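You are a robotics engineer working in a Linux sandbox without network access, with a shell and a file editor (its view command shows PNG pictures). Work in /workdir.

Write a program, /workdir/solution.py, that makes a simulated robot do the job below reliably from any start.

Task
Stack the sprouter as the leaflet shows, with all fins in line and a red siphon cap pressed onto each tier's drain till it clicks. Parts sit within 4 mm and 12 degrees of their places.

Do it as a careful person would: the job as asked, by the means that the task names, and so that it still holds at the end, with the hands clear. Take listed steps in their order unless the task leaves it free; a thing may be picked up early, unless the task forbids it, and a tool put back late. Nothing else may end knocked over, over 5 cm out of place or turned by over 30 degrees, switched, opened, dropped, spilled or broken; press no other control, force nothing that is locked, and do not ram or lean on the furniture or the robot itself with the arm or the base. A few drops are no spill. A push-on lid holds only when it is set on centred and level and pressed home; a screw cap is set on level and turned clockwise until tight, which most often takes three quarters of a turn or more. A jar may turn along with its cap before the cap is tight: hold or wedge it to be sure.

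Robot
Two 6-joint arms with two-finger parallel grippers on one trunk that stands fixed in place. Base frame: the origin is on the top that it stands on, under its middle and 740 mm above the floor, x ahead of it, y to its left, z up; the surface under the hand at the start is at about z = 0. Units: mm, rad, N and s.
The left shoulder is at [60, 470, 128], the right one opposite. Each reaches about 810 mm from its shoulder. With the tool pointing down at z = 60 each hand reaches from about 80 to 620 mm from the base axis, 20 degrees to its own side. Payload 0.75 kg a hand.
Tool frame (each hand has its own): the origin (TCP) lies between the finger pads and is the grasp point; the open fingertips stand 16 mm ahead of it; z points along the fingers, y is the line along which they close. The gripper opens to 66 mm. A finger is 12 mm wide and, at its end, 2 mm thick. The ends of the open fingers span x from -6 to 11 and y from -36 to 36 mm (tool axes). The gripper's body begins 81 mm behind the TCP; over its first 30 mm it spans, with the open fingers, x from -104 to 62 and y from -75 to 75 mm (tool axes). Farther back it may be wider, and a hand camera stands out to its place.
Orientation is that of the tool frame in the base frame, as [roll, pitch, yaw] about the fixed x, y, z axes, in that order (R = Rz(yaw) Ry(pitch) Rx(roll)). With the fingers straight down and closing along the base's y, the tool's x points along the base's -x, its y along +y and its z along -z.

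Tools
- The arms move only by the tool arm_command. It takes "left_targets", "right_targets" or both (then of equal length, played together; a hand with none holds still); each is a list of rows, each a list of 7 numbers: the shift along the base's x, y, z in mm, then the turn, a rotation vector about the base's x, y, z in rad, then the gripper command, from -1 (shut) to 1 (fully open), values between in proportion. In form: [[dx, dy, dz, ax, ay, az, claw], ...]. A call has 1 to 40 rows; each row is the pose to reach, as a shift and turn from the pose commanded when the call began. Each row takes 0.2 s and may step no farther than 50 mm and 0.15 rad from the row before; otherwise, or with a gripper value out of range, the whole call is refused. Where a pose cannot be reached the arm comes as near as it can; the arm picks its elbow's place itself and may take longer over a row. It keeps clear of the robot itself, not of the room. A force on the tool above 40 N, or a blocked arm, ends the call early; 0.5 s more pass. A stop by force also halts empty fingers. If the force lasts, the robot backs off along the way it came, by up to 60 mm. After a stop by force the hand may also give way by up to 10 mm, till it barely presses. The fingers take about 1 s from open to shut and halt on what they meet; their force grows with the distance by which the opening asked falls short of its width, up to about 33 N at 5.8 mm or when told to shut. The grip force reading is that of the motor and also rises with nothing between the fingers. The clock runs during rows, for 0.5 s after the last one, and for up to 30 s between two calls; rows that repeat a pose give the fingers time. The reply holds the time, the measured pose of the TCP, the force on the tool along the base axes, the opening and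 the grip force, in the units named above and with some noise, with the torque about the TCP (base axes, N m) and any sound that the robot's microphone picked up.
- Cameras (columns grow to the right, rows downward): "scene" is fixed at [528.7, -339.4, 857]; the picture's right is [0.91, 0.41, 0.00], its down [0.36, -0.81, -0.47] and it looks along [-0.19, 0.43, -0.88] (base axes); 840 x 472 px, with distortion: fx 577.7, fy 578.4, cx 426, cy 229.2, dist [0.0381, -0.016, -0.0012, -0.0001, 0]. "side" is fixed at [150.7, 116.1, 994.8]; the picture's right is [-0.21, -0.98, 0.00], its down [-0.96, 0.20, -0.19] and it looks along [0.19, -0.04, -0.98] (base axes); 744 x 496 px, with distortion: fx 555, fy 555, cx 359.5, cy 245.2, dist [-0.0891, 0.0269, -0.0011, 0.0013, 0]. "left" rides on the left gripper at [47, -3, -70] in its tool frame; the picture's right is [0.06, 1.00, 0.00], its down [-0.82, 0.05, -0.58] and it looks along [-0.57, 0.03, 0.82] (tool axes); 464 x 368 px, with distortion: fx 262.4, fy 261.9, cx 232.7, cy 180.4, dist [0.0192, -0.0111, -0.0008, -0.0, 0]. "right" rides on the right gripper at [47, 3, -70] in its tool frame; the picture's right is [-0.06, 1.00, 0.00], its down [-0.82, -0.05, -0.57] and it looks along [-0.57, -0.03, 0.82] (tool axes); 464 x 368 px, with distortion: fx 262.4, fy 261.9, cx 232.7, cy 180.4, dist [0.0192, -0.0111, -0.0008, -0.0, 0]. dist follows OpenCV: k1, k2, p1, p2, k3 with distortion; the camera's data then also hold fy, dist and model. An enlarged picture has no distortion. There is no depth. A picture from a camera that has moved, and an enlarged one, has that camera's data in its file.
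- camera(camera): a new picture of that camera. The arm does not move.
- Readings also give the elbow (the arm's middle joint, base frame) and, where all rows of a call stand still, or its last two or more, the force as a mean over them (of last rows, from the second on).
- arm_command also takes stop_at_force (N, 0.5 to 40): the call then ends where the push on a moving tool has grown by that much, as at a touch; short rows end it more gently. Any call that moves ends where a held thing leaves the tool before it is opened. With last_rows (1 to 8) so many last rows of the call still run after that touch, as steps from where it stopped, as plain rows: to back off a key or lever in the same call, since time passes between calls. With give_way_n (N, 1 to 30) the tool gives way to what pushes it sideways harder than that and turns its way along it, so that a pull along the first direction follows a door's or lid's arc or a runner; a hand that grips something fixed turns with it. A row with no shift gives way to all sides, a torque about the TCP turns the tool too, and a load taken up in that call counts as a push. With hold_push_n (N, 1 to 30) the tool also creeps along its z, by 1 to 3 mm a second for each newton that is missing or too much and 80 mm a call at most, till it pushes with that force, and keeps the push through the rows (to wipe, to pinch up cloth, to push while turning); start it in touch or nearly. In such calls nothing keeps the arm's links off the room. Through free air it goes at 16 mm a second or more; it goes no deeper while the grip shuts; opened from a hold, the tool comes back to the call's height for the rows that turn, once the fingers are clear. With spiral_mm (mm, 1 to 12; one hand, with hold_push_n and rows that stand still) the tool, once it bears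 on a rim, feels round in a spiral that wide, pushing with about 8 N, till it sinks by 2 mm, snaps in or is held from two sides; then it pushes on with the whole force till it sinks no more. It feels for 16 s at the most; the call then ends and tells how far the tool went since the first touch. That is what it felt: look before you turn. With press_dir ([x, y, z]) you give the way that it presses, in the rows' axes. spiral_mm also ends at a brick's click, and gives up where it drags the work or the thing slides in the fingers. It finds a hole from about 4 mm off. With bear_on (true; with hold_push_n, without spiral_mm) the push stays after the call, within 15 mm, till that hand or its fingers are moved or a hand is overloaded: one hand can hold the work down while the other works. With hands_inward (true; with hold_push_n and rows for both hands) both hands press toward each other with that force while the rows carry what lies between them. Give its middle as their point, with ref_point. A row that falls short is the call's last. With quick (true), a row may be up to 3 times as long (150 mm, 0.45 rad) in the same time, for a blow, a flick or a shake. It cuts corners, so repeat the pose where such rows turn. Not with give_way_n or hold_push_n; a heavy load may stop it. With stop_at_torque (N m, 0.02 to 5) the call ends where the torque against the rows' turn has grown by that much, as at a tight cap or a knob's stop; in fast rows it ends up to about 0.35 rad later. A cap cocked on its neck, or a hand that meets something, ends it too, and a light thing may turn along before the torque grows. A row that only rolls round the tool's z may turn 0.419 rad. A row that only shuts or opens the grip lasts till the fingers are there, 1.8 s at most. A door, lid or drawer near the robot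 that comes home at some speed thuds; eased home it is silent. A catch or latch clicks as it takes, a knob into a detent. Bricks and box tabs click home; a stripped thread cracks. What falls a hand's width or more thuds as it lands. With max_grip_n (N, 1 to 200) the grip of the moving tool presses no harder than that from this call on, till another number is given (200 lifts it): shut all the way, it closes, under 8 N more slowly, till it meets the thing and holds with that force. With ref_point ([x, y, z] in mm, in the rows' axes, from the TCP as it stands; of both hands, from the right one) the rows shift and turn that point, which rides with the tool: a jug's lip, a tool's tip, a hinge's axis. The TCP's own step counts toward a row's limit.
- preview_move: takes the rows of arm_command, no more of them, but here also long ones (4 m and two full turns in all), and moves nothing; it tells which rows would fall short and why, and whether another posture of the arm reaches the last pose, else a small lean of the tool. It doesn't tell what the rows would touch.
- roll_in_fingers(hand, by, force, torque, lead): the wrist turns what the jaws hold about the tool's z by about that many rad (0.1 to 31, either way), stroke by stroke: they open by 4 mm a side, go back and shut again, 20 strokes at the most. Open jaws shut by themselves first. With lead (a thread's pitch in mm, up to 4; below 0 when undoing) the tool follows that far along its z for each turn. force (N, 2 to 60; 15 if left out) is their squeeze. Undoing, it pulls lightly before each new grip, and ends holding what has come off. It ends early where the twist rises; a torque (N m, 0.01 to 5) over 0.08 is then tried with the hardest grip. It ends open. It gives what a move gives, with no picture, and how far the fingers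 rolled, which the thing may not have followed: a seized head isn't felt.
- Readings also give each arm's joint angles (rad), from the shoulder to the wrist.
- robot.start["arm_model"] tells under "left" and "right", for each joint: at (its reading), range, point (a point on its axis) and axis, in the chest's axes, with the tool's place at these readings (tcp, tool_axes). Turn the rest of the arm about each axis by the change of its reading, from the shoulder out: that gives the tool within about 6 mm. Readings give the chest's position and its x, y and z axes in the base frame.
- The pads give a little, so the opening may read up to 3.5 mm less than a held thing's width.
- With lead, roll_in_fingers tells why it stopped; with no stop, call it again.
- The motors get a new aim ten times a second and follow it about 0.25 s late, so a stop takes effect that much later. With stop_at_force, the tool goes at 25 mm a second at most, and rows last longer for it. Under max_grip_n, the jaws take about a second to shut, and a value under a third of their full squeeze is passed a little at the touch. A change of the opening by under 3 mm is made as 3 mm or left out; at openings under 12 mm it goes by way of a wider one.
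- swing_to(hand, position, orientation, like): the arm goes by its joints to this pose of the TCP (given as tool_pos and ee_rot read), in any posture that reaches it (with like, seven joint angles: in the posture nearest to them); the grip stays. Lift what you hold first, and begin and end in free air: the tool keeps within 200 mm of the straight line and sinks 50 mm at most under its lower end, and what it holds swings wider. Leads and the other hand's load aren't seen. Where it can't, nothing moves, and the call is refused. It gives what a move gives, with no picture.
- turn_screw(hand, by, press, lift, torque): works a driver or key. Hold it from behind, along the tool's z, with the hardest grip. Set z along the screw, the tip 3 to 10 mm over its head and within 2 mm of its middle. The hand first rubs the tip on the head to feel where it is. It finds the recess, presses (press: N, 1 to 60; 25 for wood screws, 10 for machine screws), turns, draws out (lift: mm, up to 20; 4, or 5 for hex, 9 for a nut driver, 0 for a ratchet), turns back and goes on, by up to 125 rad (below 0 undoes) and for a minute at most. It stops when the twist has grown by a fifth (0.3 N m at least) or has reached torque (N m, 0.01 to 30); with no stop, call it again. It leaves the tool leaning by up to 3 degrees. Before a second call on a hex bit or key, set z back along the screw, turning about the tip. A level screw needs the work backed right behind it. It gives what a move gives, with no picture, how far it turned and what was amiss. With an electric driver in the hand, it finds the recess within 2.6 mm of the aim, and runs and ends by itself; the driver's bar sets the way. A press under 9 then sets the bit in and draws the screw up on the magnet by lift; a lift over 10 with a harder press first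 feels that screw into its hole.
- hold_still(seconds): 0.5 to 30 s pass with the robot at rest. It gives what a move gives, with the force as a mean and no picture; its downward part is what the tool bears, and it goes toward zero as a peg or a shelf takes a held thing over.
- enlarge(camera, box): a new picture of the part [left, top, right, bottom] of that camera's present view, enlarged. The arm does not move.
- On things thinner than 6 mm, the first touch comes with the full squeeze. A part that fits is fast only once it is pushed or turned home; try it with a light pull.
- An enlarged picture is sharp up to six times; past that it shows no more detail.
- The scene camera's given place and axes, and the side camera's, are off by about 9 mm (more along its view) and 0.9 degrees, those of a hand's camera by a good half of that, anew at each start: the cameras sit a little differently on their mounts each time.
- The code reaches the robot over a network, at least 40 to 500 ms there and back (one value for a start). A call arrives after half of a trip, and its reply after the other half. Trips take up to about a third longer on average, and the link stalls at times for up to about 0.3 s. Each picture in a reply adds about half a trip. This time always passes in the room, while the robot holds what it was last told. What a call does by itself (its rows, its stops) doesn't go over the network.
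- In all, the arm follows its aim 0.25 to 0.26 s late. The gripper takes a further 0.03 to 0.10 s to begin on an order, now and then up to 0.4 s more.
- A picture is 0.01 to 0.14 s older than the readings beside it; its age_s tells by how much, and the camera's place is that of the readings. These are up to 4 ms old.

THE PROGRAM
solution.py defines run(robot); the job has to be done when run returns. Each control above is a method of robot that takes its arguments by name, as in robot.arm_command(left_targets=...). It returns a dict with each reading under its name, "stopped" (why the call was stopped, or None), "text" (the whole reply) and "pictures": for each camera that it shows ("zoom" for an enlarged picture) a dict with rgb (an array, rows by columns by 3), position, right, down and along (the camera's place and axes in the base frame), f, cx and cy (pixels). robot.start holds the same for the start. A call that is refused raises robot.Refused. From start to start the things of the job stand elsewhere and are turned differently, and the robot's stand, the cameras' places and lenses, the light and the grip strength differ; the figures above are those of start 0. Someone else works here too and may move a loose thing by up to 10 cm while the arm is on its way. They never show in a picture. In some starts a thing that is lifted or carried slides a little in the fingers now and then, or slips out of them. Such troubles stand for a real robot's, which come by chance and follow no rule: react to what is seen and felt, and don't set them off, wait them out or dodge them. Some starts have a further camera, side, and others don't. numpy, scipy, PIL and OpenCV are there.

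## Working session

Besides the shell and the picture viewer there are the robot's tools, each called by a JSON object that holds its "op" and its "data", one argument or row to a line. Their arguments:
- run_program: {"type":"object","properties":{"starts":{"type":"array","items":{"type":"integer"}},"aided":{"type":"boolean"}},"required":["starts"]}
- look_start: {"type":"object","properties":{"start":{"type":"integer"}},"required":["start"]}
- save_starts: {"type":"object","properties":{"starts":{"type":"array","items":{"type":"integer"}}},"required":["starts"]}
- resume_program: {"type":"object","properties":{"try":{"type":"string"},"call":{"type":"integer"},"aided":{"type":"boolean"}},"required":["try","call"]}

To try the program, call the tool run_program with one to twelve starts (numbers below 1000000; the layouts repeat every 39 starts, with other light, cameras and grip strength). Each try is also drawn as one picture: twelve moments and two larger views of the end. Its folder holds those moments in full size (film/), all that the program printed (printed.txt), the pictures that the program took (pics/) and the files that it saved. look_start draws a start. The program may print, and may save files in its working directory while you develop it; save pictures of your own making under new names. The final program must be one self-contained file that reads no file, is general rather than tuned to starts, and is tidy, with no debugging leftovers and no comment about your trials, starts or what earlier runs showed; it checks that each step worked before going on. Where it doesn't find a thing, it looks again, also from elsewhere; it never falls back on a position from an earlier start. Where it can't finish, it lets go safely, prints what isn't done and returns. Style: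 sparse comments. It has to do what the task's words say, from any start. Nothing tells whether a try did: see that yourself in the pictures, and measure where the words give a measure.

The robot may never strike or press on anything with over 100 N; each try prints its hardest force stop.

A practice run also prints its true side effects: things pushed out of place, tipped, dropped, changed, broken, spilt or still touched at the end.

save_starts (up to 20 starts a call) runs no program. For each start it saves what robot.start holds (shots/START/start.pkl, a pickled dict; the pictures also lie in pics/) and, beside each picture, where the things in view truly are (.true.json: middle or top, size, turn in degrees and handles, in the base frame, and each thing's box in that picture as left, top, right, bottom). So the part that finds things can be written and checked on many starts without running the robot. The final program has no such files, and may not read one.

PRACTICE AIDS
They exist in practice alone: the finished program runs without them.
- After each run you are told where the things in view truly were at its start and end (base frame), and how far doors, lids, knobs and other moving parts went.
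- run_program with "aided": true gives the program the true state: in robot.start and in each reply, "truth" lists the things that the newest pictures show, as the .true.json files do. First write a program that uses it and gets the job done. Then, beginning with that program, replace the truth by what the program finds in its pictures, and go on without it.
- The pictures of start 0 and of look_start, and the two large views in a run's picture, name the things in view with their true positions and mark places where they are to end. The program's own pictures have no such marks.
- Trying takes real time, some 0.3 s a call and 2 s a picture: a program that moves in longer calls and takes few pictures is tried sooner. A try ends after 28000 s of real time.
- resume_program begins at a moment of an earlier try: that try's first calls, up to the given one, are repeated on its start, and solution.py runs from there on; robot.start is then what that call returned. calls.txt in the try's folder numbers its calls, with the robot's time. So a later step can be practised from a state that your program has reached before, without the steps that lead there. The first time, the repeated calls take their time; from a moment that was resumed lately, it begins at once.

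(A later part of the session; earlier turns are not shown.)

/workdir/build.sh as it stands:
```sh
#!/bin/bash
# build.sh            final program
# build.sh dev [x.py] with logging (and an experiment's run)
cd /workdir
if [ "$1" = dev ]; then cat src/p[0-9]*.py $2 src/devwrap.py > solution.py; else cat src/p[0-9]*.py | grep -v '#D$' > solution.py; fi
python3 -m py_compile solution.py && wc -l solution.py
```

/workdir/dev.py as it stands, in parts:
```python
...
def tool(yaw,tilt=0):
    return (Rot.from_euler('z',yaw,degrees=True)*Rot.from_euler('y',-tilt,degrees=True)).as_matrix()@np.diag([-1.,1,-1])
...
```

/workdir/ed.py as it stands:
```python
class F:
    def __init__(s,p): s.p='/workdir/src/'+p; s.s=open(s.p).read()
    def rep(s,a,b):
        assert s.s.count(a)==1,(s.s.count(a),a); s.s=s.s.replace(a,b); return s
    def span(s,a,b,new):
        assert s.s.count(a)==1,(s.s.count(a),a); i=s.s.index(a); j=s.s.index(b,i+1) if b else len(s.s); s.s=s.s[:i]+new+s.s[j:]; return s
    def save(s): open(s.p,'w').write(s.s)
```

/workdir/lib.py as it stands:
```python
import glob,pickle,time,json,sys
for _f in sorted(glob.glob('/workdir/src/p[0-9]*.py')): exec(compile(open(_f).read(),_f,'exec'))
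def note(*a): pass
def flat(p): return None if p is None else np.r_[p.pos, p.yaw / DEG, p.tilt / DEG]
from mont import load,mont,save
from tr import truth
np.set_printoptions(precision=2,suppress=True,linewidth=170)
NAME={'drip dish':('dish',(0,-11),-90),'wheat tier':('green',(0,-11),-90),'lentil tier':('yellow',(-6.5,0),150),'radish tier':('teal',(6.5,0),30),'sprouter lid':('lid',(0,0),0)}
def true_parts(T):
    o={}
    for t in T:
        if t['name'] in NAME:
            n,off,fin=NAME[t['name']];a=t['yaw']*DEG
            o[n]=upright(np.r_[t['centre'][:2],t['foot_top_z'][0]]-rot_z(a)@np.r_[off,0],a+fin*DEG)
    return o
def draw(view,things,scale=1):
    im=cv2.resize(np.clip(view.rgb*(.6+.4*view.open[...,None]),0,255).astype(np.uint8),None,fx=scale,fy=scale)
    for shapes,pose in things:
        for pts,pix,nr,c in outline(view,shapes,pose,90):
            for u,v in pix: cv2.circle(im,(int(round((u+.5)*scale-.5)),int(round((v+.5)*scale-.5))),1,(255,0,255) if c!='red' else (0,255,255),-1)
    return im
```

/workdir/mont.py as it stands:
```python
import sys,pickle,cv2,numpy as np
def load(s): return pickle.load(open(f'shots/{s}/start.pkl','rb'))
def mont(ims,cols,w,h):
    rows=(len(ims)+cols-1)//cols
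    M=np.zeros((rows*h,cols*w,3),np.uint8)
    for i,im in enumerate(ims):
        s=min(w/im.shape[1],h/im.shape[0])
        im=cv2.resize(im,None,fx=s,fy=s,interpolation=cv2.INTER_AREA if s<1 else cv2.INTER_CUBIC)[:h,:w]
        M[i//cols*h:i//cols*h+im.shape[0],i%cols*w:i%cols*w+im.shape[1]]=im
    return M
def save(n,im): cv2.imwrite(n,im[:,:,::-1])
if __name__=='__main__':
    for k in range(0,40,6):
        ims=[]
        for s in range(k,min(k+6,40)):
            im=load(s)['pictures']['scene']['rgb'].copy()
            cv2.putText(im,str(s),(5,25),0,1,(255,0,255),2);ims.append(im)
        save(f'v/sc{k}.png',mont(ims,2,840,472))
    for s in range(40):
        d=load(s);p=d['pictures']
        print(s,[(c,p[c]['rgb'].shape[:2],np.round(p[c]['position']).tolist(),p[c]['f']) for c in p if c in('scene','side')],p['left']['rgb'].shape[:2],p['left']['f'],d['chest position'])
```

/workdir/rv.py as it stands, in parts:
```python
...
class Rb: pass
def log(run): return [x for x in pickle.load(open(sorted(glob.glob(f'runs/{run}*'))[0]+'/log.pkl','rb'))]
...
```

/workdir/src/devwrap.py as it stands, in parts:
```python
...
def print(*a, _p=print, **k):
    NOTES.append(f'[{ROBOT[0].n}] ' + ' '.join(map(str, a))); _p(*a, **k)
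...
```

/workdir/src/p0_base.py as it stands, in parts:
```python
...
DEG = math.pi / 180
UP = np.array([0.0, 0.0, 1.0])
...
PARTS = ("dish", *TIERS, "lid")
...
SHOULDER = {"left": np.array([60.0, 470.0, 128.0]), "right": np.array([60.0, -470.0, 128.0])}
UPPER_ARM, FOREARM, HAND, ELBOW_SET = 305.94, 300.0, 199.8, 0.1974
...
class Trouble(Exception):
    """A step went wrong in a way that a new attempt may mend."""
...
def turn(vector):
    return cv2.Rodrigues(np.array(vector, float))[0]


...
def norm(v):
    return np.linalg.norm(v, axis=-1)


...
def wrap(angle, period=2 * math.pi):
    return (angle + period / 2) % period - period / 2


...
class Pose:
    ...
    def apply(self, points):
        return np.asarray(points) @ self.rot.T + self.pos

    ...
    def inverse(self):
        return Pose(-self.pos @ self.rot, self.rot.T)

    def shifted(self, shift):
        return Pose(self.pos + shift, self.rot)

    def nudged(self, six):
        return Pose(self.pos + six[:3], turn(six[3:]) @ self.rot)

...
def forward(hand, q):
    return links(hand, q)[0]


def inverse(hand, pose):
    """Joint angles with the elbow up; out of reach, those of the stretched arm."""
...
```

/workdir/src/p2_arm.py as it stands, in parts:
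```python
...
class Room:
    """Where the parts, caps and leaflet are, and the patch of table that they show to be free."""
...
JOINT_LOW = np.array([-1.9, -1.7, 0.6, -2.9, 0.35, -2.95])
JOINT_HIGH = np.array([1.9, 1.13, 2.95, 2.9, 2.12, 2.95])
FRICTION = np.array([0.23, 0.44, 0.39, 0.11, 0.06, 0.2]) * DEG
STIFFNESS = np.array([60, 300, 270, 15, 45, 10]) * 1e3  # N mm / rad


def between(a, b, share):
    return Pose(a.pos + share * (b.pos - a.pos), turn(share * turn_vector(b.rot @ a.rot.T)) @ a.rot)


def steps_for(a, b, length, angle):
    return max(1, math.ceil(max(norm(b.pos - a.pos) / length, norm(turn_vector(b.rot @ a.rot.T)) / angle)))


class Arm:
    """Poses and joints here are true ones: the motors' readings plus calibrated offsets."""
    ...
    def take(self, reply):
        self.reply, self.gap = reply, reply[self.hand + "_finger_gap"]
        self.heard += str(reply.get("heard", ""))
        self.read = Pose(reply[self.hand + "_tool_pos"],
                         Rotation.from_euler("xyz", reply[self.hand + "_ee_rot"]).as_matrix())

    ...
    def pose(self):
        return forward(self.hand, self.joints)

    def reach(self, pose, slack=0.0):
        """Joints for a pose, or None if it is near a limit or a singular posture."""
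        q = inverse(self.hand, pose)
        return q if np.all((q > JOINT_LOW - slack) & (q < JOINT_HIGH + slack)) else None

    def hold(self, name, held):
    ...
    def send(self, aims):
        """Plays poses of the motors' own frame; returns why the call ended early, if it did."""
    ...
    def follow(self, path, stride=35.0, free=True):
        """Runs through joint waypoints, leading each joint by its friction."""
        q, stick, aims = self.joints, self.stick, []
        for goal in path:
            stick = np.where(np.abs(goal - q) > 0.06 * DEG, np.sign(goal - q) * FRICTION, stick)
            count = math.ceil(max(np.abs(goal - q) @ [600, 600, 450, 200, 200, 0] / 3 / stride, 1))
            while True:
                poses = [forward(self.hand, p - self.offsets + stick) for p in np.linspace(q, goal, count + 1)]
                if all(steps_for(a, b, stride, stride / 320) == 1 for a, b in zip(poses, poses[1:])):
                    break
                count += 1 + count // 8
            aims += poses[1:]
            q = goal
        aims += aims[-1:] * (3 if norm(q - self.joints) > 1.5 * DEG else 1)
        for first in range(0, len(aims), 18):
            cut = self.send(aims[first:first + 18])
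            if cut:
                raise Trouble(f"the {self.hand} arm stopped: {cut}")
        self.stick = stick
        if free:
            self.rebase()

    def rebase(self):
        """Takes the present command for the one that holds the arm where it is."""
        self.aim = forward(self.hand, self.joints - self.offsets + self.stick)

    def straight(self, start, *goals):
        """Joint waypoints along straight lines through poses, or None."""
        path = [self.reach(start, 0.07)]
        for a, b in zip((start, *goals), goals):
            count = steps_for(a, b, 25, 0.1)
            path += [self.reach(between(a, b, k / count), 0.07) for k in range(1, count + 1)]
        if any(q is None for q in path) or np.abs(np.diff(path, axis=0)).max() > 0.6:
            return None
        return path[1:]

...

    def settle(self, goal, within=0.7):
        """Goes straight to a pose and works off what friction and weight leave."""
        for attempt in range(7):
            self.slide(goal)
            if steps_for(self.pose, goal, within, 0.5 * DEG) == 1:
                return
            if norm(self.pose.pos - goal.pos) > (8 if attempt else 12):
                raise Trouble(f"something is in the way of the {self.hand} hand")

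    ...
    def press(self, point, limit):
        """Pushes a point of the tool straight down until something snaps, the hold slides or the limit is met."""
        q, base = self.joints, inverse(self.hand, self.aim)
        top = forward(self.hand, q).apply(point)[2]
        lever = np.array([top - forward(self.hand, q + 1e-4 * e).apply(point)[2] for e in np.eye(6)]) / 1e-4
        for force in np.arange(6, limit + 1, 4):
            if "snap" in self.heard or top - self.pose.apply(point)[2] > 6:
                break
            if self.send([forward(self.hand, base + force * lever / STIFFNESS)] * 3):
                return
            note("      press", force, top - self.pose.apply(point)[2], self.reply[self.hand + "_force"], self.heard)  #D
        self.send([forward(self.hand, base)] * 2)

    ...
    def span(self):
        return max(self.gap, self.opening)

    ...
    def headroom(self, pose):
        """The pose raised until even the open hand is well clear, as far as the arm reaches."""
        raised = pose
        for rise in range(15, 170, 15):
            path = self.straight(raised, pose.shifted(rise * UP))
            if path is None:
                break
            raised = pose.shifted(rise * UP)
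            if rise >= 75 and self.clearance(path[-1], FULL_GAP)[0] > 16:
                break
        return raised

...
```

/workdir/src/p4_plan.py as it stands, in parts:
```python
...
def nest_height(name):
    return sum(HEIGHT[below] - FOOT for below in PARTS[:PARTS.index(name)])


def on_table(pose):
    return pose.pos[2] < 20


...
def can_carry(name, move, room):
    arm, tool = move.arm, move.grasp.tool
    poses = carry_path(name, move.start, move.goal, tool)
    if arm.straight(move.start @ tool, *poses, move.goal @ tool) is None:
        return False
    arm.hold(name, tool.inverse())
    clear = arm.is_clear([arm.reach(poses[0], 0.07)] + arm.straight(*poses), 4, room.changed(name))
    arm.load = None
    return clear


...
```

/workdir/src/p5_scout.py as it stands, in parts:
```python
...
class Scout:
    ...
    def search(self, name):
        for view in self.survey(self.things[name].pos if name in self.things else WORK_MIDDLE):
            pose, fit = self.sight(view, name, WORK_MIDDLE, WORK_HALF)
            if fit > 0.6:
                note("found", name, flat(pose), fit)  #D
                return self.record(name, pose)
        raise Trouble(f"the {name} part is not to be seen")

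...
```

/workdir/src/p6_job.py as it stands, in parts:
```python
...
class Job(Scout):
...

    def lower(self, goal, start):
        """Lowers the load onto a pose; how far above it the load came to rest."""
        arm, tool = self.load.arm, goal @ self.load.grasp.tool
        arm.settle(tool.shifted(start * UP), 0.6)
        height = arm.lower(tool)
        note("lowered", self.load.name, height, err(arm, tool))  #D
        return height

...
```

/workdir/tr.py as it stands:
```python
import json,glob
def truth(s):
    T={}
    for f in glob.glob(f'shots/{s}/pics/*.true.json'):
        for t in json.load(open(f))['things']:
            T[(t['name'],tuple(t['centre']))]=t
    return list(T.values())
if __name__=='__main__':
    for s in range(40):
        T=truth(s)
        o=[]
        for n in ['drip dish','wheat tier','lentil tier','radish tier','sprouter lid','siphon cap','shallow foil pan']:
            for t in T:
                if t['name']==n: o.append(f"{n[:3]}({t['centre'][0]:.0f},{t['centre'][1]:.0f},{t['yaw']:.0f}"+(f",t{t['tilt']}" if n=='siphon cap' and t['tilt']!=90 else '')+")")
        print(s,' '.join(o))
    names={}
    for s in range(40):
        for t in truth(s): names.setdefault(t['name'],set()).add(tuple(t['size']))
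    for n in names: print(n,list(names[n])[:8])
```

View /workdir/runs/018_start14/film.png

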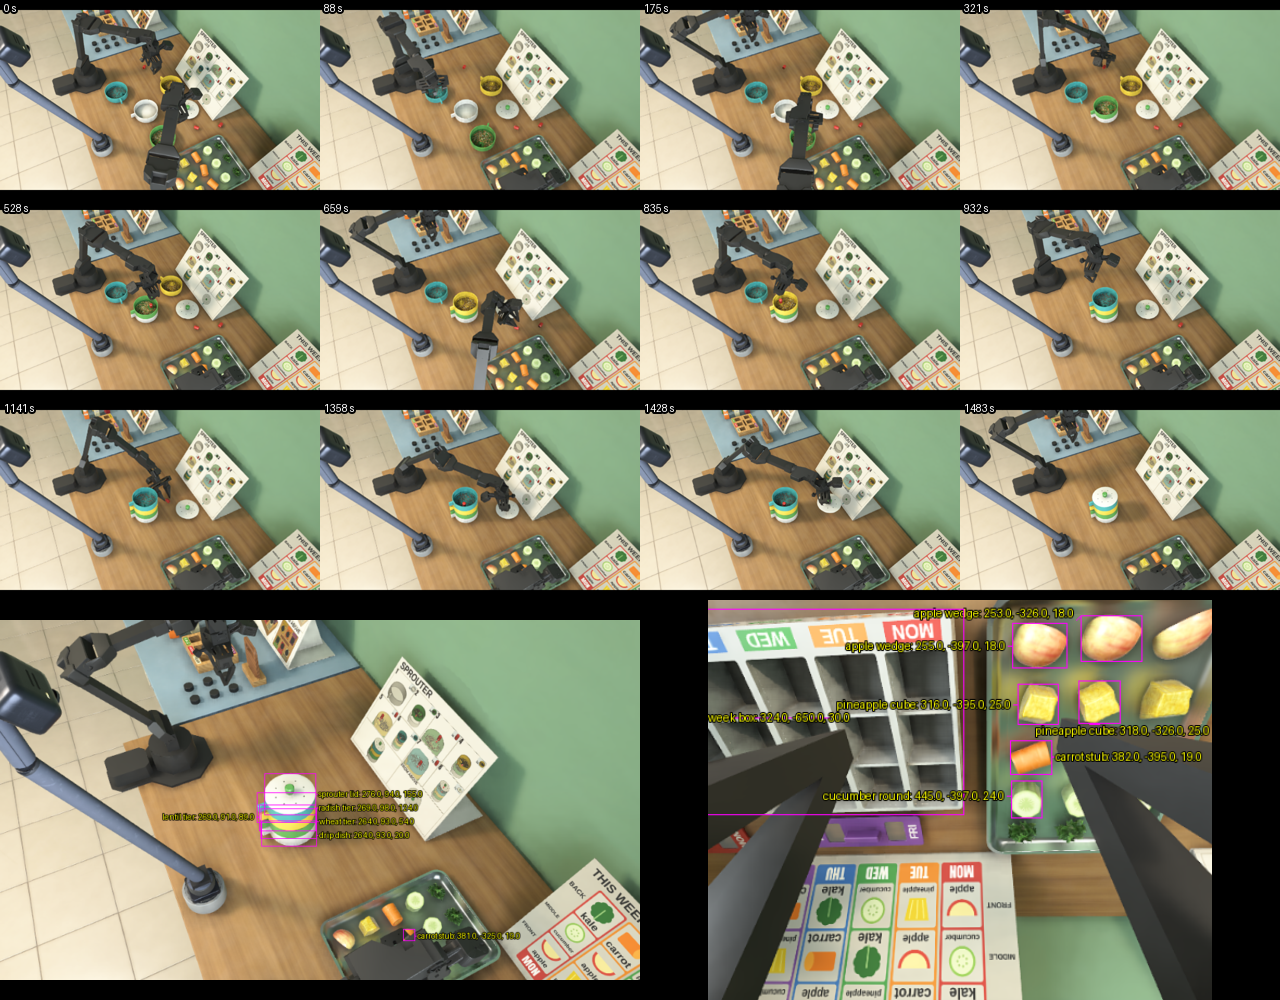

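```bash
cd /workdir; awk -F'[][]' '$2>=655' runs/018_start14/notes.txt | cut -c1-150; echo; awk -F'[][]' '$2<=260' runs/018_start18/notes.txt | grep -v "spy\|press" | cut -c1-150
```

```text
[657]    spy cap 3 [264.6  70.3 168.2] true [260.0, 68.0, 168.0] -173.0 tilt 0 [155.0, 180.0] gap 16.8
[660] bore [-0.3 -0.1  0. ]
[676] lowered cap 3 1.31 [-0.4  1.   1.3 -0.3 -0.1  0.2]
[677]       press 6 0.1 [1.6, -0.5, 8.4] 
[678]       press 10 0.19 [1.9, -0.6, 13.6] 
[679]       press 14 1.2 [-1.3, 2.8, 13.0] snap
[684]    spy cap 3 [263.3  69.9 123. ] true [259.0, 68.0, 123.0] -172.0 tilt 0 [110.0, 135.0] gap 31.9
[687] inspect lid [492.2  15.4  -0.1   4.    0.2] 0.89 1
[690] inspect teal [280.2  97.1 102.8 178.9   0.4] 0.73 0.98
[690] plan lid left 3.13 [486.3  18.3  31.4 -26.  165. ] [280.2  97.3 138.   -1.3   0. ]
[692] Trying again: the left arm cannot go straight there.
[701] inspect lid [492.8  15.1  -0.5   4.    0.4] 0.92 1
[704] inspect teal [279.7  96.8 102.7 178.8   0.4] 0.87 0.47
[704] plan lid left 3.15 [486.9  18.3  31.4 -26.  165. ] [279.9  96.8 138.   -1.2   0. ]
[713] confirm lid [ 0.1 -0.6 -0.7] 1.0
[719] gripped lid 22.3 [ 0.9 -0.9 -0.  -0.2  0.1  0.2]
[719] Trying again: the left arm cannot go straight there.
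[725]    spy lid [493.   14.4  -0.4] true [489.0, 12.0, 17.0] -86.0 tilt 0 [0.0, 34.0] gap 22.3
[731] inspect lid [493.   15.3  -0.3   4.1   0.4] 0.93 1
[734] inspect teal [279.6  96.9 102.9 178.9   0.4] 0.89 0.39
[734] plan lid left 3.57 [490.1  16.9  32.8 154.1 152. ] [279.8  96.9 138.   -1.2   0. ]
[743] confirm lid [ 0.2 -0.7 -0.9] 0.87
[753] gripped lid 22.6 [ 0.1 -0.7 -0.4  0.2  0.2  0.2]
[756]    spy lid [494.1  10.9  60.6] true [490.0, 8.0, 79.0] -87.0 tilt 1 [61.0, 98.0] gap 22.6
[760]    spy lid [283.4  96.8 188.1] true [279.0, 94.0, 206.0] -91.0 tilt 1 [187.0, 225.0] gap 22.6
[775] lowered lid -0.74 [-0.2 -0.2 -0.7 -0.3 -0.2  0.4]
[780] inspect lid [280.3  97.  137.4  -0.2   0.3] 0.95 1
[780] placed lid [ 0.5  0.  -0.6  1.   0.3]
[782]    spy lid [280.1  97.1 138. ] true [276.0, 94.0, 155.0] -91.0 tilt 0 [138.0, 172.0] gap 66.1
[782] The sprouter is stacked and all three caps are on.
[786] calls 786

[25] calibrated right 9 [-0.7 -0.1 -0.3  2.5 -0.5  0.7] ['dish', 'green', 'lid', 'yellow', 'teal']
[52] calibrated left 9 [-1.  -0.4  0.2 -1.1 -2.6 -4.1] ['dish', 'green', 'yellow', 'teal', 'lid']
[52] tied [-0.6  1.3] [ 0.3  1.  -1.6  1.7 -1.2 -0.1  0.7  0.9  1.3  0.8]
[52] leaflet [582. 148.   0.   0.   0.] 0.54
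[52] cap spot [ 594.2 -106.3    9. ] 5
[52] cap spot [542.3 -68.2   9. ] 4
[52] cap spot [ 256.2 -191.3    9. ] 4
[55] inspect green [ 202.1  -12.9   -0.6 -171.5    0.3] 0.93 0.95
[58] inspect dish [ 299.5  177.5    0.  -178.3    0.5] 0.74 0.77
[58] plan green left 0.18 [260.6   9.1  32.7 113.6 180. ] [ 299.1  177.5   33.  -178.2    0. ]
[64] confirm green [-0.2  0.3 -0.1] 0.84
[74] gripped green 1.5 [-1.3  1.3 -3.5 -0.   0.1  0.1]
[82] peek dish [-0.2  0.6 -0. ] 0.7
[104] lowered green 0.36 [0.1 1.  0.3 0.1 0.  0.6]
[109] inspect green [ 299.8  178.    32.6 -178.4    0.4] 0.81 0.73
[109] placed green [-0.7 -0.5 -0.4 -0.2  0.4]
[114] no spot cap 3 None
[117] inspect cap 3 [ 254.7 -186.8    9. ] [ 0.9 -0.4 -0. ] 0.28
[120]       end 1.11
[120] inspect cap 3 [ 255.6 -182.2   12.5] [0. 0. 1.] 0.31
[124] spot moved cap 3 [ 265.1 -262.4    9. ]
[124] Trying again: a cap was not where it had been.
[130] inspect cap 1 [ 592.8 -105.9    9. ] [-0.8 -0.6  0. ] 0.78
[130] plan cap 1 right 12.68 [ 587.5 -110.2   21.1 -140.9  145. ] [350.  75.   9. -90.  90.]
[135] confirm cap 1 [0.2 0.2 0. ] 0.93
[144] gripped cap 1 16.5 [-0.1 -0.1 -0.8  0.   0.1  0.2]
[166] lowered cap 1 10.32 [-0.1 -2.  10.3 -0.5 -0.1  0.2]
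[174] inspect cap 1 [352.8  76.2   9. ] [ 0.1 -1.   0. ] 0.91
[176] plan cap 1 right 2.01 [353.1  69.7  20.1 -87.  135. ] [300.   50.   12.5   0.    0. ]
[182] confirm cap 1 [-0.8  0.3  0. ] 0.81
[192] gripped cap 1 16.9 [-0.3 -0.3  0.3 -0.1 -0.1  0.3]
[218] lowered cap 1 10.48 [ 0.   0.3 13.3  0.  -0.5 -0.2]
[223] inspect cap 1 [310.   66.9   9. ] [ 0.5  0.9 -0. ] 0.96
[223] plan cap 1 right 1.84 [ 308.7   64.6   22.3 -120.7  160. ] [300. -75.   9.   0.  90.]
[229] confirm cap 1 [ 0.2  1.  -0. ] 0.88
[240] gripped cap 1 16.5 [ 0.4  0.3  0.1 -0.2  0.1  0.3]
```

```bash
cd /workdir && awk -F'[][]' '$2>=140 && $2<=400' runs/018_start18/notes.txt | grep -v "press" | cut -c1-150; cat q5.py; python3 q5.py 018_start18 right 158 168; python3 -c "
from lib import *
s=load(0)
for j in s['arm_model']['left']['joints'] if 'joints' in s['arm_model']['left'] else []: print(j['range'])
print(list(s['arm_model']['left']))"
```

```text
[144] gripped cap 1 16.5 [-0.1 -0.1 -0.8  0.   0.1  0.2]
[148]    spy cap 1 [ 594.6 -104.3   73.9] true [587.0, -102.0, 74.0] 40.0 tilt 89 [65.0, 84.0] gap 16.5
[155]    spy cap 1 [350.8  75.5  34.5] true [343.0, 75.0, 36.0] -83.0 tilt 91 [27.0, 45.0] gap 16.5
[166] lowered cap 1 10.32 [-0.1 -2.  10.3 -0.5 -0.1  0.2]
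[174] inspect cap 1 [352.8  76.2   9. ] [ 0.1 -1.   0. ] 0.91
[176] plan cap 1 right 2.01 [353.1  69.7  20.1 -87.  135. ] [300.   50.   12.5   0.    0. ]
[182] confirm cap 1 [-0.8  0.3  0. ] 0.81
[192] gripped cap 1 16.9 [-0.3 -0.3  0.3 -0.1 -0.1  0.3]
[196]    spy cap 1 [353.1  77.   79.6] true [345.0, 78.0, 80.0] 5.0 tilt 89 [69.0, 91.0] gap 16.9
[207]    spy cap 1 [299.7  50.4  37.5] true [291.0, 51.0, 38.0] 166.0 tilt 1 [25.0, 51.0] gap 16.9
[218] lowered cap 1 10.48 [ 0.   0.3 13.3  0.  -0.5 -0.2]
[223] inspect cap 1 [310.   66.9   9. ] [ 0.5  0.9 -0. ] 0.96
[223] plan cap 1 right 1.84 [ 308.7   64.6   22.3 -120.7  160. ] [300. -75.   9.   0.  90.]
[229] confirm cap 1 [ 0.2  1.  -0. ] 0.88
[240] gripped cap 1 16.5 [ 0.4  0.3  0.1 -0.2  0.1  0.3]
[244]    spy cap 1 [310.8  68.8  75. ] true [302.0, 69.0, 76.0] 149.0 tilt 91 [65.0, 86.0] gap 16.5
[251]    spy cap 1 [300.5 -74.9  34.2] true [293.0, -74.0, 34.0] 91.0 tilt 90 [24.0, 44.0] gap 16.5
[261] lowered cap 1 0.07 [-0.2  0.3  0.1  0.1 -0.1  0.2]
[266] inspect cap 1 [299.2 -72.7   9. ] [1. 0. 0.] 0.9
[266] plan cap 1 right 1.08 [305.7 -72.7  20.1   0.1 135. ] [300.   50.   12.5   0.    0. ]
[274] confirm cap 1 [-0.5 -0.1 -0. ] 0.68
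[282] gripped cap 1 16.9 [ 0.1 -0.3 -0.6  0.  -0.2  0.1]
[286]    spy cap 1 [299.  -70.2  76.6] true [292.0, -70.0, 77.0] 92.0 tilt 89 [67.0, 86.0] gap 16.9
[293]    spy cap 1 [299.2  49.5  37.5] true [291.0, 50.0, 37.0] 90.0 tilt 1 [25.0, 50.0] gap 16.9
[309] lowered cap 1 0.79 [ 0.6  1.6  0.8  0.4 -0.3  0.2]
[314]       end 1.03
[314] inspect cap 1 [300.3  52.1  12.5] [0. 0. 1.] 0.97
[320] inspect green [ 299.9  178.1   32.8 -178.4    0.3] 0.81 0.89
[320] plan cap 1 left 0.63 [297.1  52.9  26.2 -13.8 180. ] [330.7 179.   53.    1.5   0. ]
[327] confirm cap 1 [ 0.9 -1.   0. ] 0.93
[337] gripped cap 1 16.3 [-1.3  0.2 -0.  -0.   0.2  0. ]
[341]    spy cap 1 [301.7  49.1  84.4] true [293.0, 50.0, 85.0] 91.0 tilt 0 [73.0, 98.0] gap 16.3
[347]    spy cap 1 [330.1 179.2  98. ] true [322.0, 180.0, 98.0] 106.0 tilt 0 [85.0, 111.0] gap 16.3
[350] bore [-0.1  0.4  0. ]
[362] lowered cap 1 0.82 [ 0.8 -1.6  0.8 -0.3 -0.4  0. ]
[372]    spy cap 1 [330.6 179.4  53. ] true [323.0, 179.0, 53.0] 107.0 tilt 0 [40.0, 65.0] gap 32.3
[375] inspect yellow [485.7 253.6   1.3 106.6   1. ] 0.78 0.99
[378] inspect green [ 300.4  176.7   32.6 -178.7    0.3] 0.9 0.94
[378] plan yellow left 0.32 [473.3 192.3  32.7 166.  180. ] [ 300.3  176.7   68.  -178.6    0. ]
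[383] confirm yellow [0.2 0.4 0.5] 0.85
[394] gripped yellow 1.5 [-0.2 -1.3  1.5  0.1  0.   0.2]
[397]    spy yellow [485.3 251.7  68.4] true [472.0, 257.0, 89.0] -44.0 tilt 0 [68.0, 111.0] gap 1.5
from rv import *
R=Run(sys.argv[1]);h=sys.argv[2]
for n in range(int(sys.argv[3]),int(sys.argv[4])+1):
    t,kw,r=R.L[n]
    if h+'_tool_pos' not in r: print(n,t);continue
    a=R.arms[h];a.take(r);rows=kw.get(h+'_targets')
    print(n,t,rows and len(rows),rows and np.array(rows[-1]),'t',r['t'],'\n     pos',a.pose.pos,'q',a.joints/DEG,'J',np.array(r[h+'_joint angles'])/DEG,'F',r[h+'_force'],r['stopped'],[k for k in r if 'reach' in k])
158 arm_command 2 [ 0.19 -1.43  6.7   0.01 -0.   -0.01 -1.  ] t 300.9 
     pos [350.55  68.46  29.52] q [ 55.62  40.55  73.75  30.19  39.79 -53.52] J [ 56.89  40.68   0.    74.03  27.67  40.39 -54.32] F [6.0, 10.3, -2.2] None []
159 arm_command 2 [-0.85 -0.77  2.59  0.    0.    0.01 -1.  ] t 302.0 
     pos [350.06  66.43  29.37] q [ 55.32  40.46  73.96  31.02  40.4  -54.09] J [ 56.61  40.68   0.    74.08  28.48  41.02 -54.77] F [5.7, 9.9, -2.7] None []
160 arm_command 2 [-1.55  6.98  7.84  0.01 -0.02  0.   -1.  ] t 303.1 
     pos [349.57  67.91  30.31] q [ 55.67  40.43  73.7   29.86  40.21 -53.42] J [ 57.01  40.62   0.    73.91  27.22  40.79 -53.97] F [-0.2, -1.6, -5.5] None []
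161 arm_command 2 [ 2.24 -5.18 -2.82 -0.    0.01 -0.01 -1.  ] t 304.2 
     pos [350.35  68.66  33.28] q [ 55.51  40.23  73.71  30.66  40.13 -53.55] J [ 56.78  40.39   0.    73.91  28.07  40.79 -54.32] F [6.6, 11.4, -3.0] None []
162 arm_command 2 [-0.   -1.07 -1.17 -0.01 -0.01  0.01 -1.  ] t 305.4 
     pos [350.52  68.26  33.37] q [ 55.5   40.2   73.7   30.5   40.23 -53.67] J [ 56.78  40.39   0.    73.91  27.9   40.79 -54.32] F [7.4, 13.2, -3.1] None []
163 arm_command 2 [ -1.78  -1.37 -12.49  -0.01   0.01  -0.    -1.  ] t 306.5 
     pos [351.13  67.43  32.23] q [ 55.52  40.13  74.03  30.19  39.78 -53.7 ] J [ 56.78  40.39   0.    74.2   27.67  40.39 -54.49] F [4.0, 5.3, 2.1] None []
164 arm_command 2 [-0.09 -0.03 -3.47  0.    0.    0.   -1.  ] t 307.6 
     pos [351.37  67.21  31.02] q [ 55.49  40.19  74.2   30.37  39.52 -54.12] J [ 56.78  40.39   0.    74.48  27.9   39.99 -54.89] F [2.2, 4.5, 3.3] None []
165 arm_command 2 [-0.09 -0.03 -3.47  0.    0.    0.   -1.  ] t 308.8 
     pos [351.73  67.37  30.62] q [ 55.5   40.14  74.48  30.58  38.99 -54.33] J [ 56.78  40.39   0.    74.6   28.07  39.59 -55.12] F [2.0, 2.9, 3.7] None []
166 arm_command 2 [ 1.96  1.43 19.43  0.01 -0.01  0.   -1.  ] t 309.9 
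     pos [349.94  65.93  30.61] q [ 55.49  40.21  74.    29.98  40.4  -53.64] J [ 56.78  40.39   0.    74.2   27.39  41.02 -54.32] F [2.4, 2.7, -4.2] None []
167 arm_command 3 [ 0.    0.    0.    0.    0.    0.   -0.03] t 311.4 
     pos [350.69  66.47  31.52] q [ 55.48  40.13  74.08  30.13  40.05 -53.66] J [ 56.78  40.28   0.    74.2   27.62  40.68 -54.32] F [3.6, 6.9, -4.3] None []
168 arm_command 6 [ 3.22  0.43 77.8   0.   -0.01 -0.01 -0.03] t 313.4 
     pos [352.58  68.27 107.55] q [ 55.49  35.49  67.08  24.46  50.51 -45.89] J [ 56.78  35.7    0.    67.32  21.89  50.99 -46.52] F [-0.3, -1.2, -4.9] None []
['at', 'range', 'point', 'axis', 'slides', 'tcp', 'tool_axes']
```

```bash
cd /workdir && cat > q20.py <<'EOF'
from rv import *
def seqs(run,h):
    L=[x for x in log(run) if x[0]!='mark'];rb=Rb();rb.start=L[0][2];a=Arm(rb,h,Room());cmd=a.read;out=[]
    for n,(t,kw,r) in enumerate(L):
        rows=kw.get(h+'_targets') if t=='arm_command' else None
        if not rows: continue
        a.take(r);cmd=a.read if r['stopped'] or any('out of reach' in k for k in r) else cmd.nudged(np.array(rows[-1][:6]))
        out.append((n,inverse(h,cmd),inverse(h,a.read),norm(np.array(r[h+'_force']))))
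    return out
if __name__=='__main__':
  for run in sys.argv[1:]:
    for h in SHOULDER:
        Q=seqs(run,h);B=[[] for _ in range(6)]
        for j in range(6):
            last=None
            for p,c in zip(Q,Q[1:]):
                mv=(c[2]-p[2])/DEG
                if np.abs(mv).max()>3: last=None;continue
                if abs(mv[j])>.25:
                    s=np.sign(mv[j]);d=(c[1]-c[2])[j]/DEG
                    if last and last[0]!=s: B[j].append((s*(d-last[1])/2,c[2][1]/DEG))
                    last=(s,d)
        B=[np.array(b).reshape(-1,2) for b in B]
        print(run,h[0],np.array([np.median(b[:,0]) if len(b) else 0 for b in B]),[len(b) for b in B],'j2 by posture',np.array([np.median(B[1][m,0]) if m.any() else 0 for m in (B[1][:,1]<5,(B[1][:,1]>=5)&(B[1][:,1]<25),B[1][:,1]>=25)]))
EOF
python3 q20.py 016_start{0,1,4,5,14,15} 018_start{0,14,18}; python3 -c "
from lib import *
s=load(0);print(np.array(s['arm_model']['left']['range']).T,np.array(s['arm_model']['right']['range']).T,JOINT_LOW,JOINT_HIGH)"
```

```text
016_start0 l [ 0.19  0.43  0.21  0.04 -0.03  0.11] [2, 12, 64, 54, 84, 31] j2 by posture [0.41 0.57 0.42]
016_start0 r [0.14 0.76 0.33 0.03 0.   0.12] [3, 2, 10, 21, 22, 12] j2 by posture [0.   0.   0.76]
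016_start1 l [ 0.19  0.33  0.24  0.02 -0.02  0.11] [9, 7, 72, 52, 106, 46] j2 by posture [0.32 0.   0.53]
016_start1 r [ 0.    0.89  0.13 -0.04 -0.05  0.05] [0, 2, 19, 20, 28, 17] j2 by posture [0.   0.   0.89]
016_start4 l [ 0.17  0.53  0.3   0.01 -0.03  0.16] [19, 17, 76, 103, 170, 50] j2 by posture [0.45 0.47 0.65]
016_start4 r [0.21 0.   0.24 0.05 0.03 0.15] [3, 0, 21, 17, 29, 7] j2 by posture [0 0 0]
016_start5 l [ 0.27  0.62  0.23  0.01 -0.    0.1 ] [8, 25, 114, 75, 147, 65] j2 by posture [0.38 0.62 0.69]
016_start5 r [0.   0.6  0.25 0.   0.02 0.05] [0, 5, 27, 22, 42, 19] j2 by posture [0.  0.  0.6]
016_start14 l [ 0.24 -0.26  0.36  0.02  0.02  0.15] [6, 3, 11, 23, 29, 25] j2 by posture [ 0.   -0.26  0.  ]
016_start14 r [ 0.25  0.61  0.27 -0.01 -0.01  0.11] [3, 8, 85, 140, 153, 100] j2 by posture [0.   0.   0.61]
016_start15 l [ 0.    0.64  0.34  0.05 -0.02  0.23] [0, 5, 11, 16, 31, 9] j2 by posture [0.   0.68 0.59]
016_start15 r [ 0.23  0.6   0.26  0.   -0.01  0.11] [4, 7, 65, 107, 106, 99] j2 by posture [0.   0.61 0.45]
018_start0 l [ 0.21  0.37  0.31  0.06 -0.02  0.16] [6, 6, 45, 40, 43, 32] j2 by posture [0.37 0.1  0.47]
018_start0 r [ 0.12  0.61  0.33  0.01 -0.03  0.09] [7, 2, 18, 25, 15, 14] j2 by posture [0.   0.42 0.79]
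018_start14 l [ 0.32  0.59  0.31  0.03 -0.02  0.2 ] [5, 12, 43, 55, 47, 40] j2 by posture [0.47 0.56 0.68]
018_start14 r [ 0.    0.72  0.25  0.02 -0.02  0.17] [0, 7, 39, 25, 33, 25] j2 by posture [0.   0.   0.72]
018_start18 l [ 0.23  0.58  0.32  0.03 -0.02  0.14] [7, 14, 52, 47, 57, 51] j2 by posture [0.35 0.6  0.62]
018_start18 r [ 0.16  0.74  0.34  0.01 -0.01  0.15] [10, 5, 42, 40, 41, 44] j2 by posture [0.   0.   0.74]
[[-3.05 -1.82  0.    0.03 -3.05 -1.83 -3.05]
 [ 3.05  1.22  0.    3.11  3.05  2.2   3.05]] [[-3.05 -1.82  0.    0.03 -3.05 -1.83 -3.05]
 [ 3.05  1.22  0.    3.11  3.05  2.2   3.05]] [-1.9  -1.7   0.6  -2.9   0.35 -2.95] [1.9  1.13 2.95 2.9  2.12 2.95]
```

```bash
cd /workdir && python3 - <<'EOF'
from ed import F
f=F('p2_arm.py')
f.rep('''FRICTION = np.array([0.23, 0.44, 0.39, 0.11, 0.06, 0.2]) * DEG
''','')
f.rep('''def between(a, b, share):''','''def friction(q):
    """How far each joint trails its aim; the shoulder's friction grows with its load."""
    stretch = UPPER_ARM * math.sin(q[1] + ELBOW_SET) + FOREARM * math.sin(q[1] + q[2])
    return np.array([0.23, 0.08 + stretch / 900, 0.37, 0.08, 0.04, 0.18]) * DEG


def between(a, b, share):''')
f.rep('np.sign(goal - q) * FRICTION, stick)','np.sign(goal - q), np.sign(stick)) * friction(goal)')
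f.rep('''        return q if np.all((q > JOINT_LOW - slack) & (q < JOINT_HIGH + slack)) else None
''','''        return q if np.all((q - self.offsets > JOINT_LOW - slack) & (q - self.offsets < JOINT_HIGH + slack)) else None
''')
f.span('    def straight(','    def settle(','''    def straight(self, start, *goals, slack=0.0):
        """Joint waypoints along straight lines through poses, or None."""
        path = [inverse(self.hand, start)]
        for a, b in zip((start, *goals), goals):
            count = steps_for(a, b, 25, 0.1)
            path += [self.reach(between(a, b, k / count), slack) for k in range(1, count + 1)]
        if any(q is None for q in path) or np.abs(np.diff(path, axis=0)).max() > 0.5 + 3 * slack:
            return None
        return path[1:]

    def slide(self, *goals, stride=25.0, free=True):
        path = self.straight(self.pose, *goals, slack=0.07)
        if path is None:
            raise Trouble(f"the {self.hand} arm cannot go straight there")
        self.follow(path, stride, free)

''')
f.span('    def lower(','        for force in np.arange(','''    def lever(self, point=(0, 0, 0)):
        """How far a point of the tool sinks for each joint's turn."""
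        q, top = self.joints, self.pose.apply(point)[2]
        return np.array([top - forward(self.hand, q + 1e-4 * e).apply(point)[2] for e in np.eye(6)]) / 1e-4

    def lower(self, goal):
        """Feels its way down to a pose; returns how far above it the tool came to rest."""
        height = level = self.pose.pos[2] - goal.pos[2]
        depth, resting, softness = 0.0, self.aim, max(self.lever() ** 2 @ (1 / STIFFNESS), 1.0)
        while height > 0.3 and depth < min(3 + height, 9) * softness:
            depth += min(height + 1.5, 3.5)
            self.slide(goal.shifted((level - depth) * UP), free=False)
            height = self.pose.pos[2] - goal.pos[2]
            if level - height > min(0.45 * depth, 3):
                self.rebase()
                level, depth, resting = height, 0.0, self.aim
        if depth:
            self.send([resting] * 2)
        return height

    def press(self, point, limit):
        """Pushes a point of the tool straight down until something snaps, the hold slides or the limit is met."""
        base, lever, top = inverse(self.hand, self.aim), self.lever(point), self.pose.apply(point)[2]
''')
f.rep('self.straight(raised, pose.shifted(rise * UP))','self.straight(raised, pose.shifted(rise * UP), slack=0.035)')
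f.save()
f=F('p4_plan.py')
f.rep('move.goal @ tool) is None:','move.goal @ tool, slack=0.02) is None:')
f.rep('[arm.reach(poses[0], 0.07)] + arm.straight(*poses), 4,','arm.straight(poses[0], *poses, slack=0.07), 4,')
f.save()
f=F('p6_job.py')
f.rep('arm.settle(tool.shifted(start * UP), 0.6)','arm.settle(tool.shifted(start * UP), 2.0 if on_table(goal) else 0.7)').save()
EOF
sed -n '/def lower(self, goal):/,/def span/p' src/p2_arm.py
cat > sm.py <<'EOF'
# one summary per run: retries, largest force, true end state
from rv import *
import re,os
for run in sorted(sum((glob.glob(f'runs/{a}*') for a in sys.argv[1:]),[]),key=lambda r:(r[:8],int(r.split('start')[1]))):
    if not os.path.exists(run+'/log.pkl'): continue
    L=[x for x in pickle.load(open(run+'/log.pkl','rb')) if x[0]!='mark'];N=open(run+'/notes.txt').read().split('\n')
    P={}
    for t,kw,r in L:
        if r.get('truth'): P.update(true_parts(r['truth']))
    s=''
    if 'dish' in P:
        s=' '.join(f"{n[0]}({norm((P[n].pos-P['dish'].pos)[:2]):.1f},z{P[n].pos[2]-nest_height(n):.0f},{wrap(P[n].yaw-P['dish'].yaw,math.pi/4 if n=='lid' else 2*math.pi)/DEG:.0f}°)" for n in PARTS[1:] if n in P)
    F=max((norm(np.array(r[h+'_force'])),n) for n,(t,kw,r) in enumerate(L) for h in SHOULDER if h+'_force' in r)
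    snaps=[re.search(r'press (\d+)',l)[1] for l in N if 'press' in l and 'snap' in l and re.search(r'press (\d+)',l)]
    print(run[5:],s,f'F{F[0]:.0f}@{F[1]}','snap',','.join(snaps),'picks',sum('gripped' in l for l in N))
    for l in N:
        m=re.search(r'lowered (\w+)( \d+)? (-?[\d.]+) ',l)
        if re.search('Trying|Stopped|moved|no rim|found|no click|pushing|no spot|bore None',l) or (m and abs(float(m[3]))>5): print('     ',l[:130])
EOF
python3 t3.py '[1,5,14,23,36,18,27]' && ./build.sh dev
```

```text
    def lower(self, goal):
        """Feels its way down to a pose; returns how far above it the tool came to rest."""
        height = level = self.pose.pos[2] - goal.pos[2]
        depth, resting, softness = 0.0, self.aim, max(self.lever() ** 2 @ (1 / STIFFNESS), 1.0)
        while height > 0.3 and depth < min(3 + height, 9) * softness:
            depth += min(height + 1.5, 3.5)
            self.slide(goal.shifted((level - depth) * UP), free=False)
            height = self.pose.pos[2] - goal.pos[2]
            if level - height > min(0.45 * depth, 3):
                self.rebase()
                level, depth, resting = height, 0.0, self.aim
        if depth:
            self.send([resting] * 2)
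        return height

    def press(self, point, limit):
        """Pushes a point of the tool straight down until something snaps, the hold slides or the limit is met."""
        base, lever, top = inverse(self.hand, self.aim), self.lever(point), self.pose.apply(point)[2]
        for force in np.arange(6, limit + 1, 4):
            if "snap" in self.heard or top - self.pose.apply(point)[2] > 6:
                break
            if self.send([forward(self.hand, base + force * lever / STIFFNESS)] * 3):
                return
            note("      press", force, top - self.pose.apply(point)[2], self.reply[self.hand + "_force"], self.heard)  #D
        self.send([forward(self.hand, base)] * 2)

    @property
    def span(self):
1 gL0:0 cL0:1 cL45:1 cL0:1 | yL0:0 cR0:2 cR45:1 cL12:3 | tL0:1 cR0:2 cL45:2 cL0:1 | lL15:4 lL15:3 leaf 48 pan 9 17s
5 gL0:0 cL45:2 cL0:1 | yL0:0 cR20:3 cR45:1 cL0:2 | tL0:0 cR20:5 cR45:2 cL0:2 | lL15:4 lR28:5 leaf 18 pan 14 11s
14 gL0:0 cL45:4 cL0:1 | yL0:0 cR0:2 cL45:2 cL0:1 | tL0:0 cR20:8 cR45:2 cL0:2 | lL28:4 leaf 20 pan 19 7s
23 gL0:0 cL0:1 cL45:1 cL0:1 | yL0:0 cL0:1 cL45:1 cL0:1 | tL0:0 cL20:2 cL45:1 cL0:1 | lL15:4 lL15:3 leaf 34 pan 73 20s
36 gL0:0 cL0:1 cR45:2 cL0:2 | yL0:0 cL45:1 cL0:1 | tL0:0 cR45:4 cL0:2 | lL15:3 leaf 76 pan 38 5s
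18 gL0:0 cL0:1 cL45:1 cL0:1 | yL0:0 cL45:1 cL0:1 | tL0:0 cR35:13 cR45:1 cL0:2 | lL15:3 leaf 24 pan -7 11s
27 gL0:0 cL0:1 cL45:1 cL0:1 | yL0:0 cR0:2 cR45:1 cL0:2 | tL0:0 cR35:19 cR45:2 cL0:2 | lL28:4 leaf 13 pan 3 17s
1791 solution.py
```

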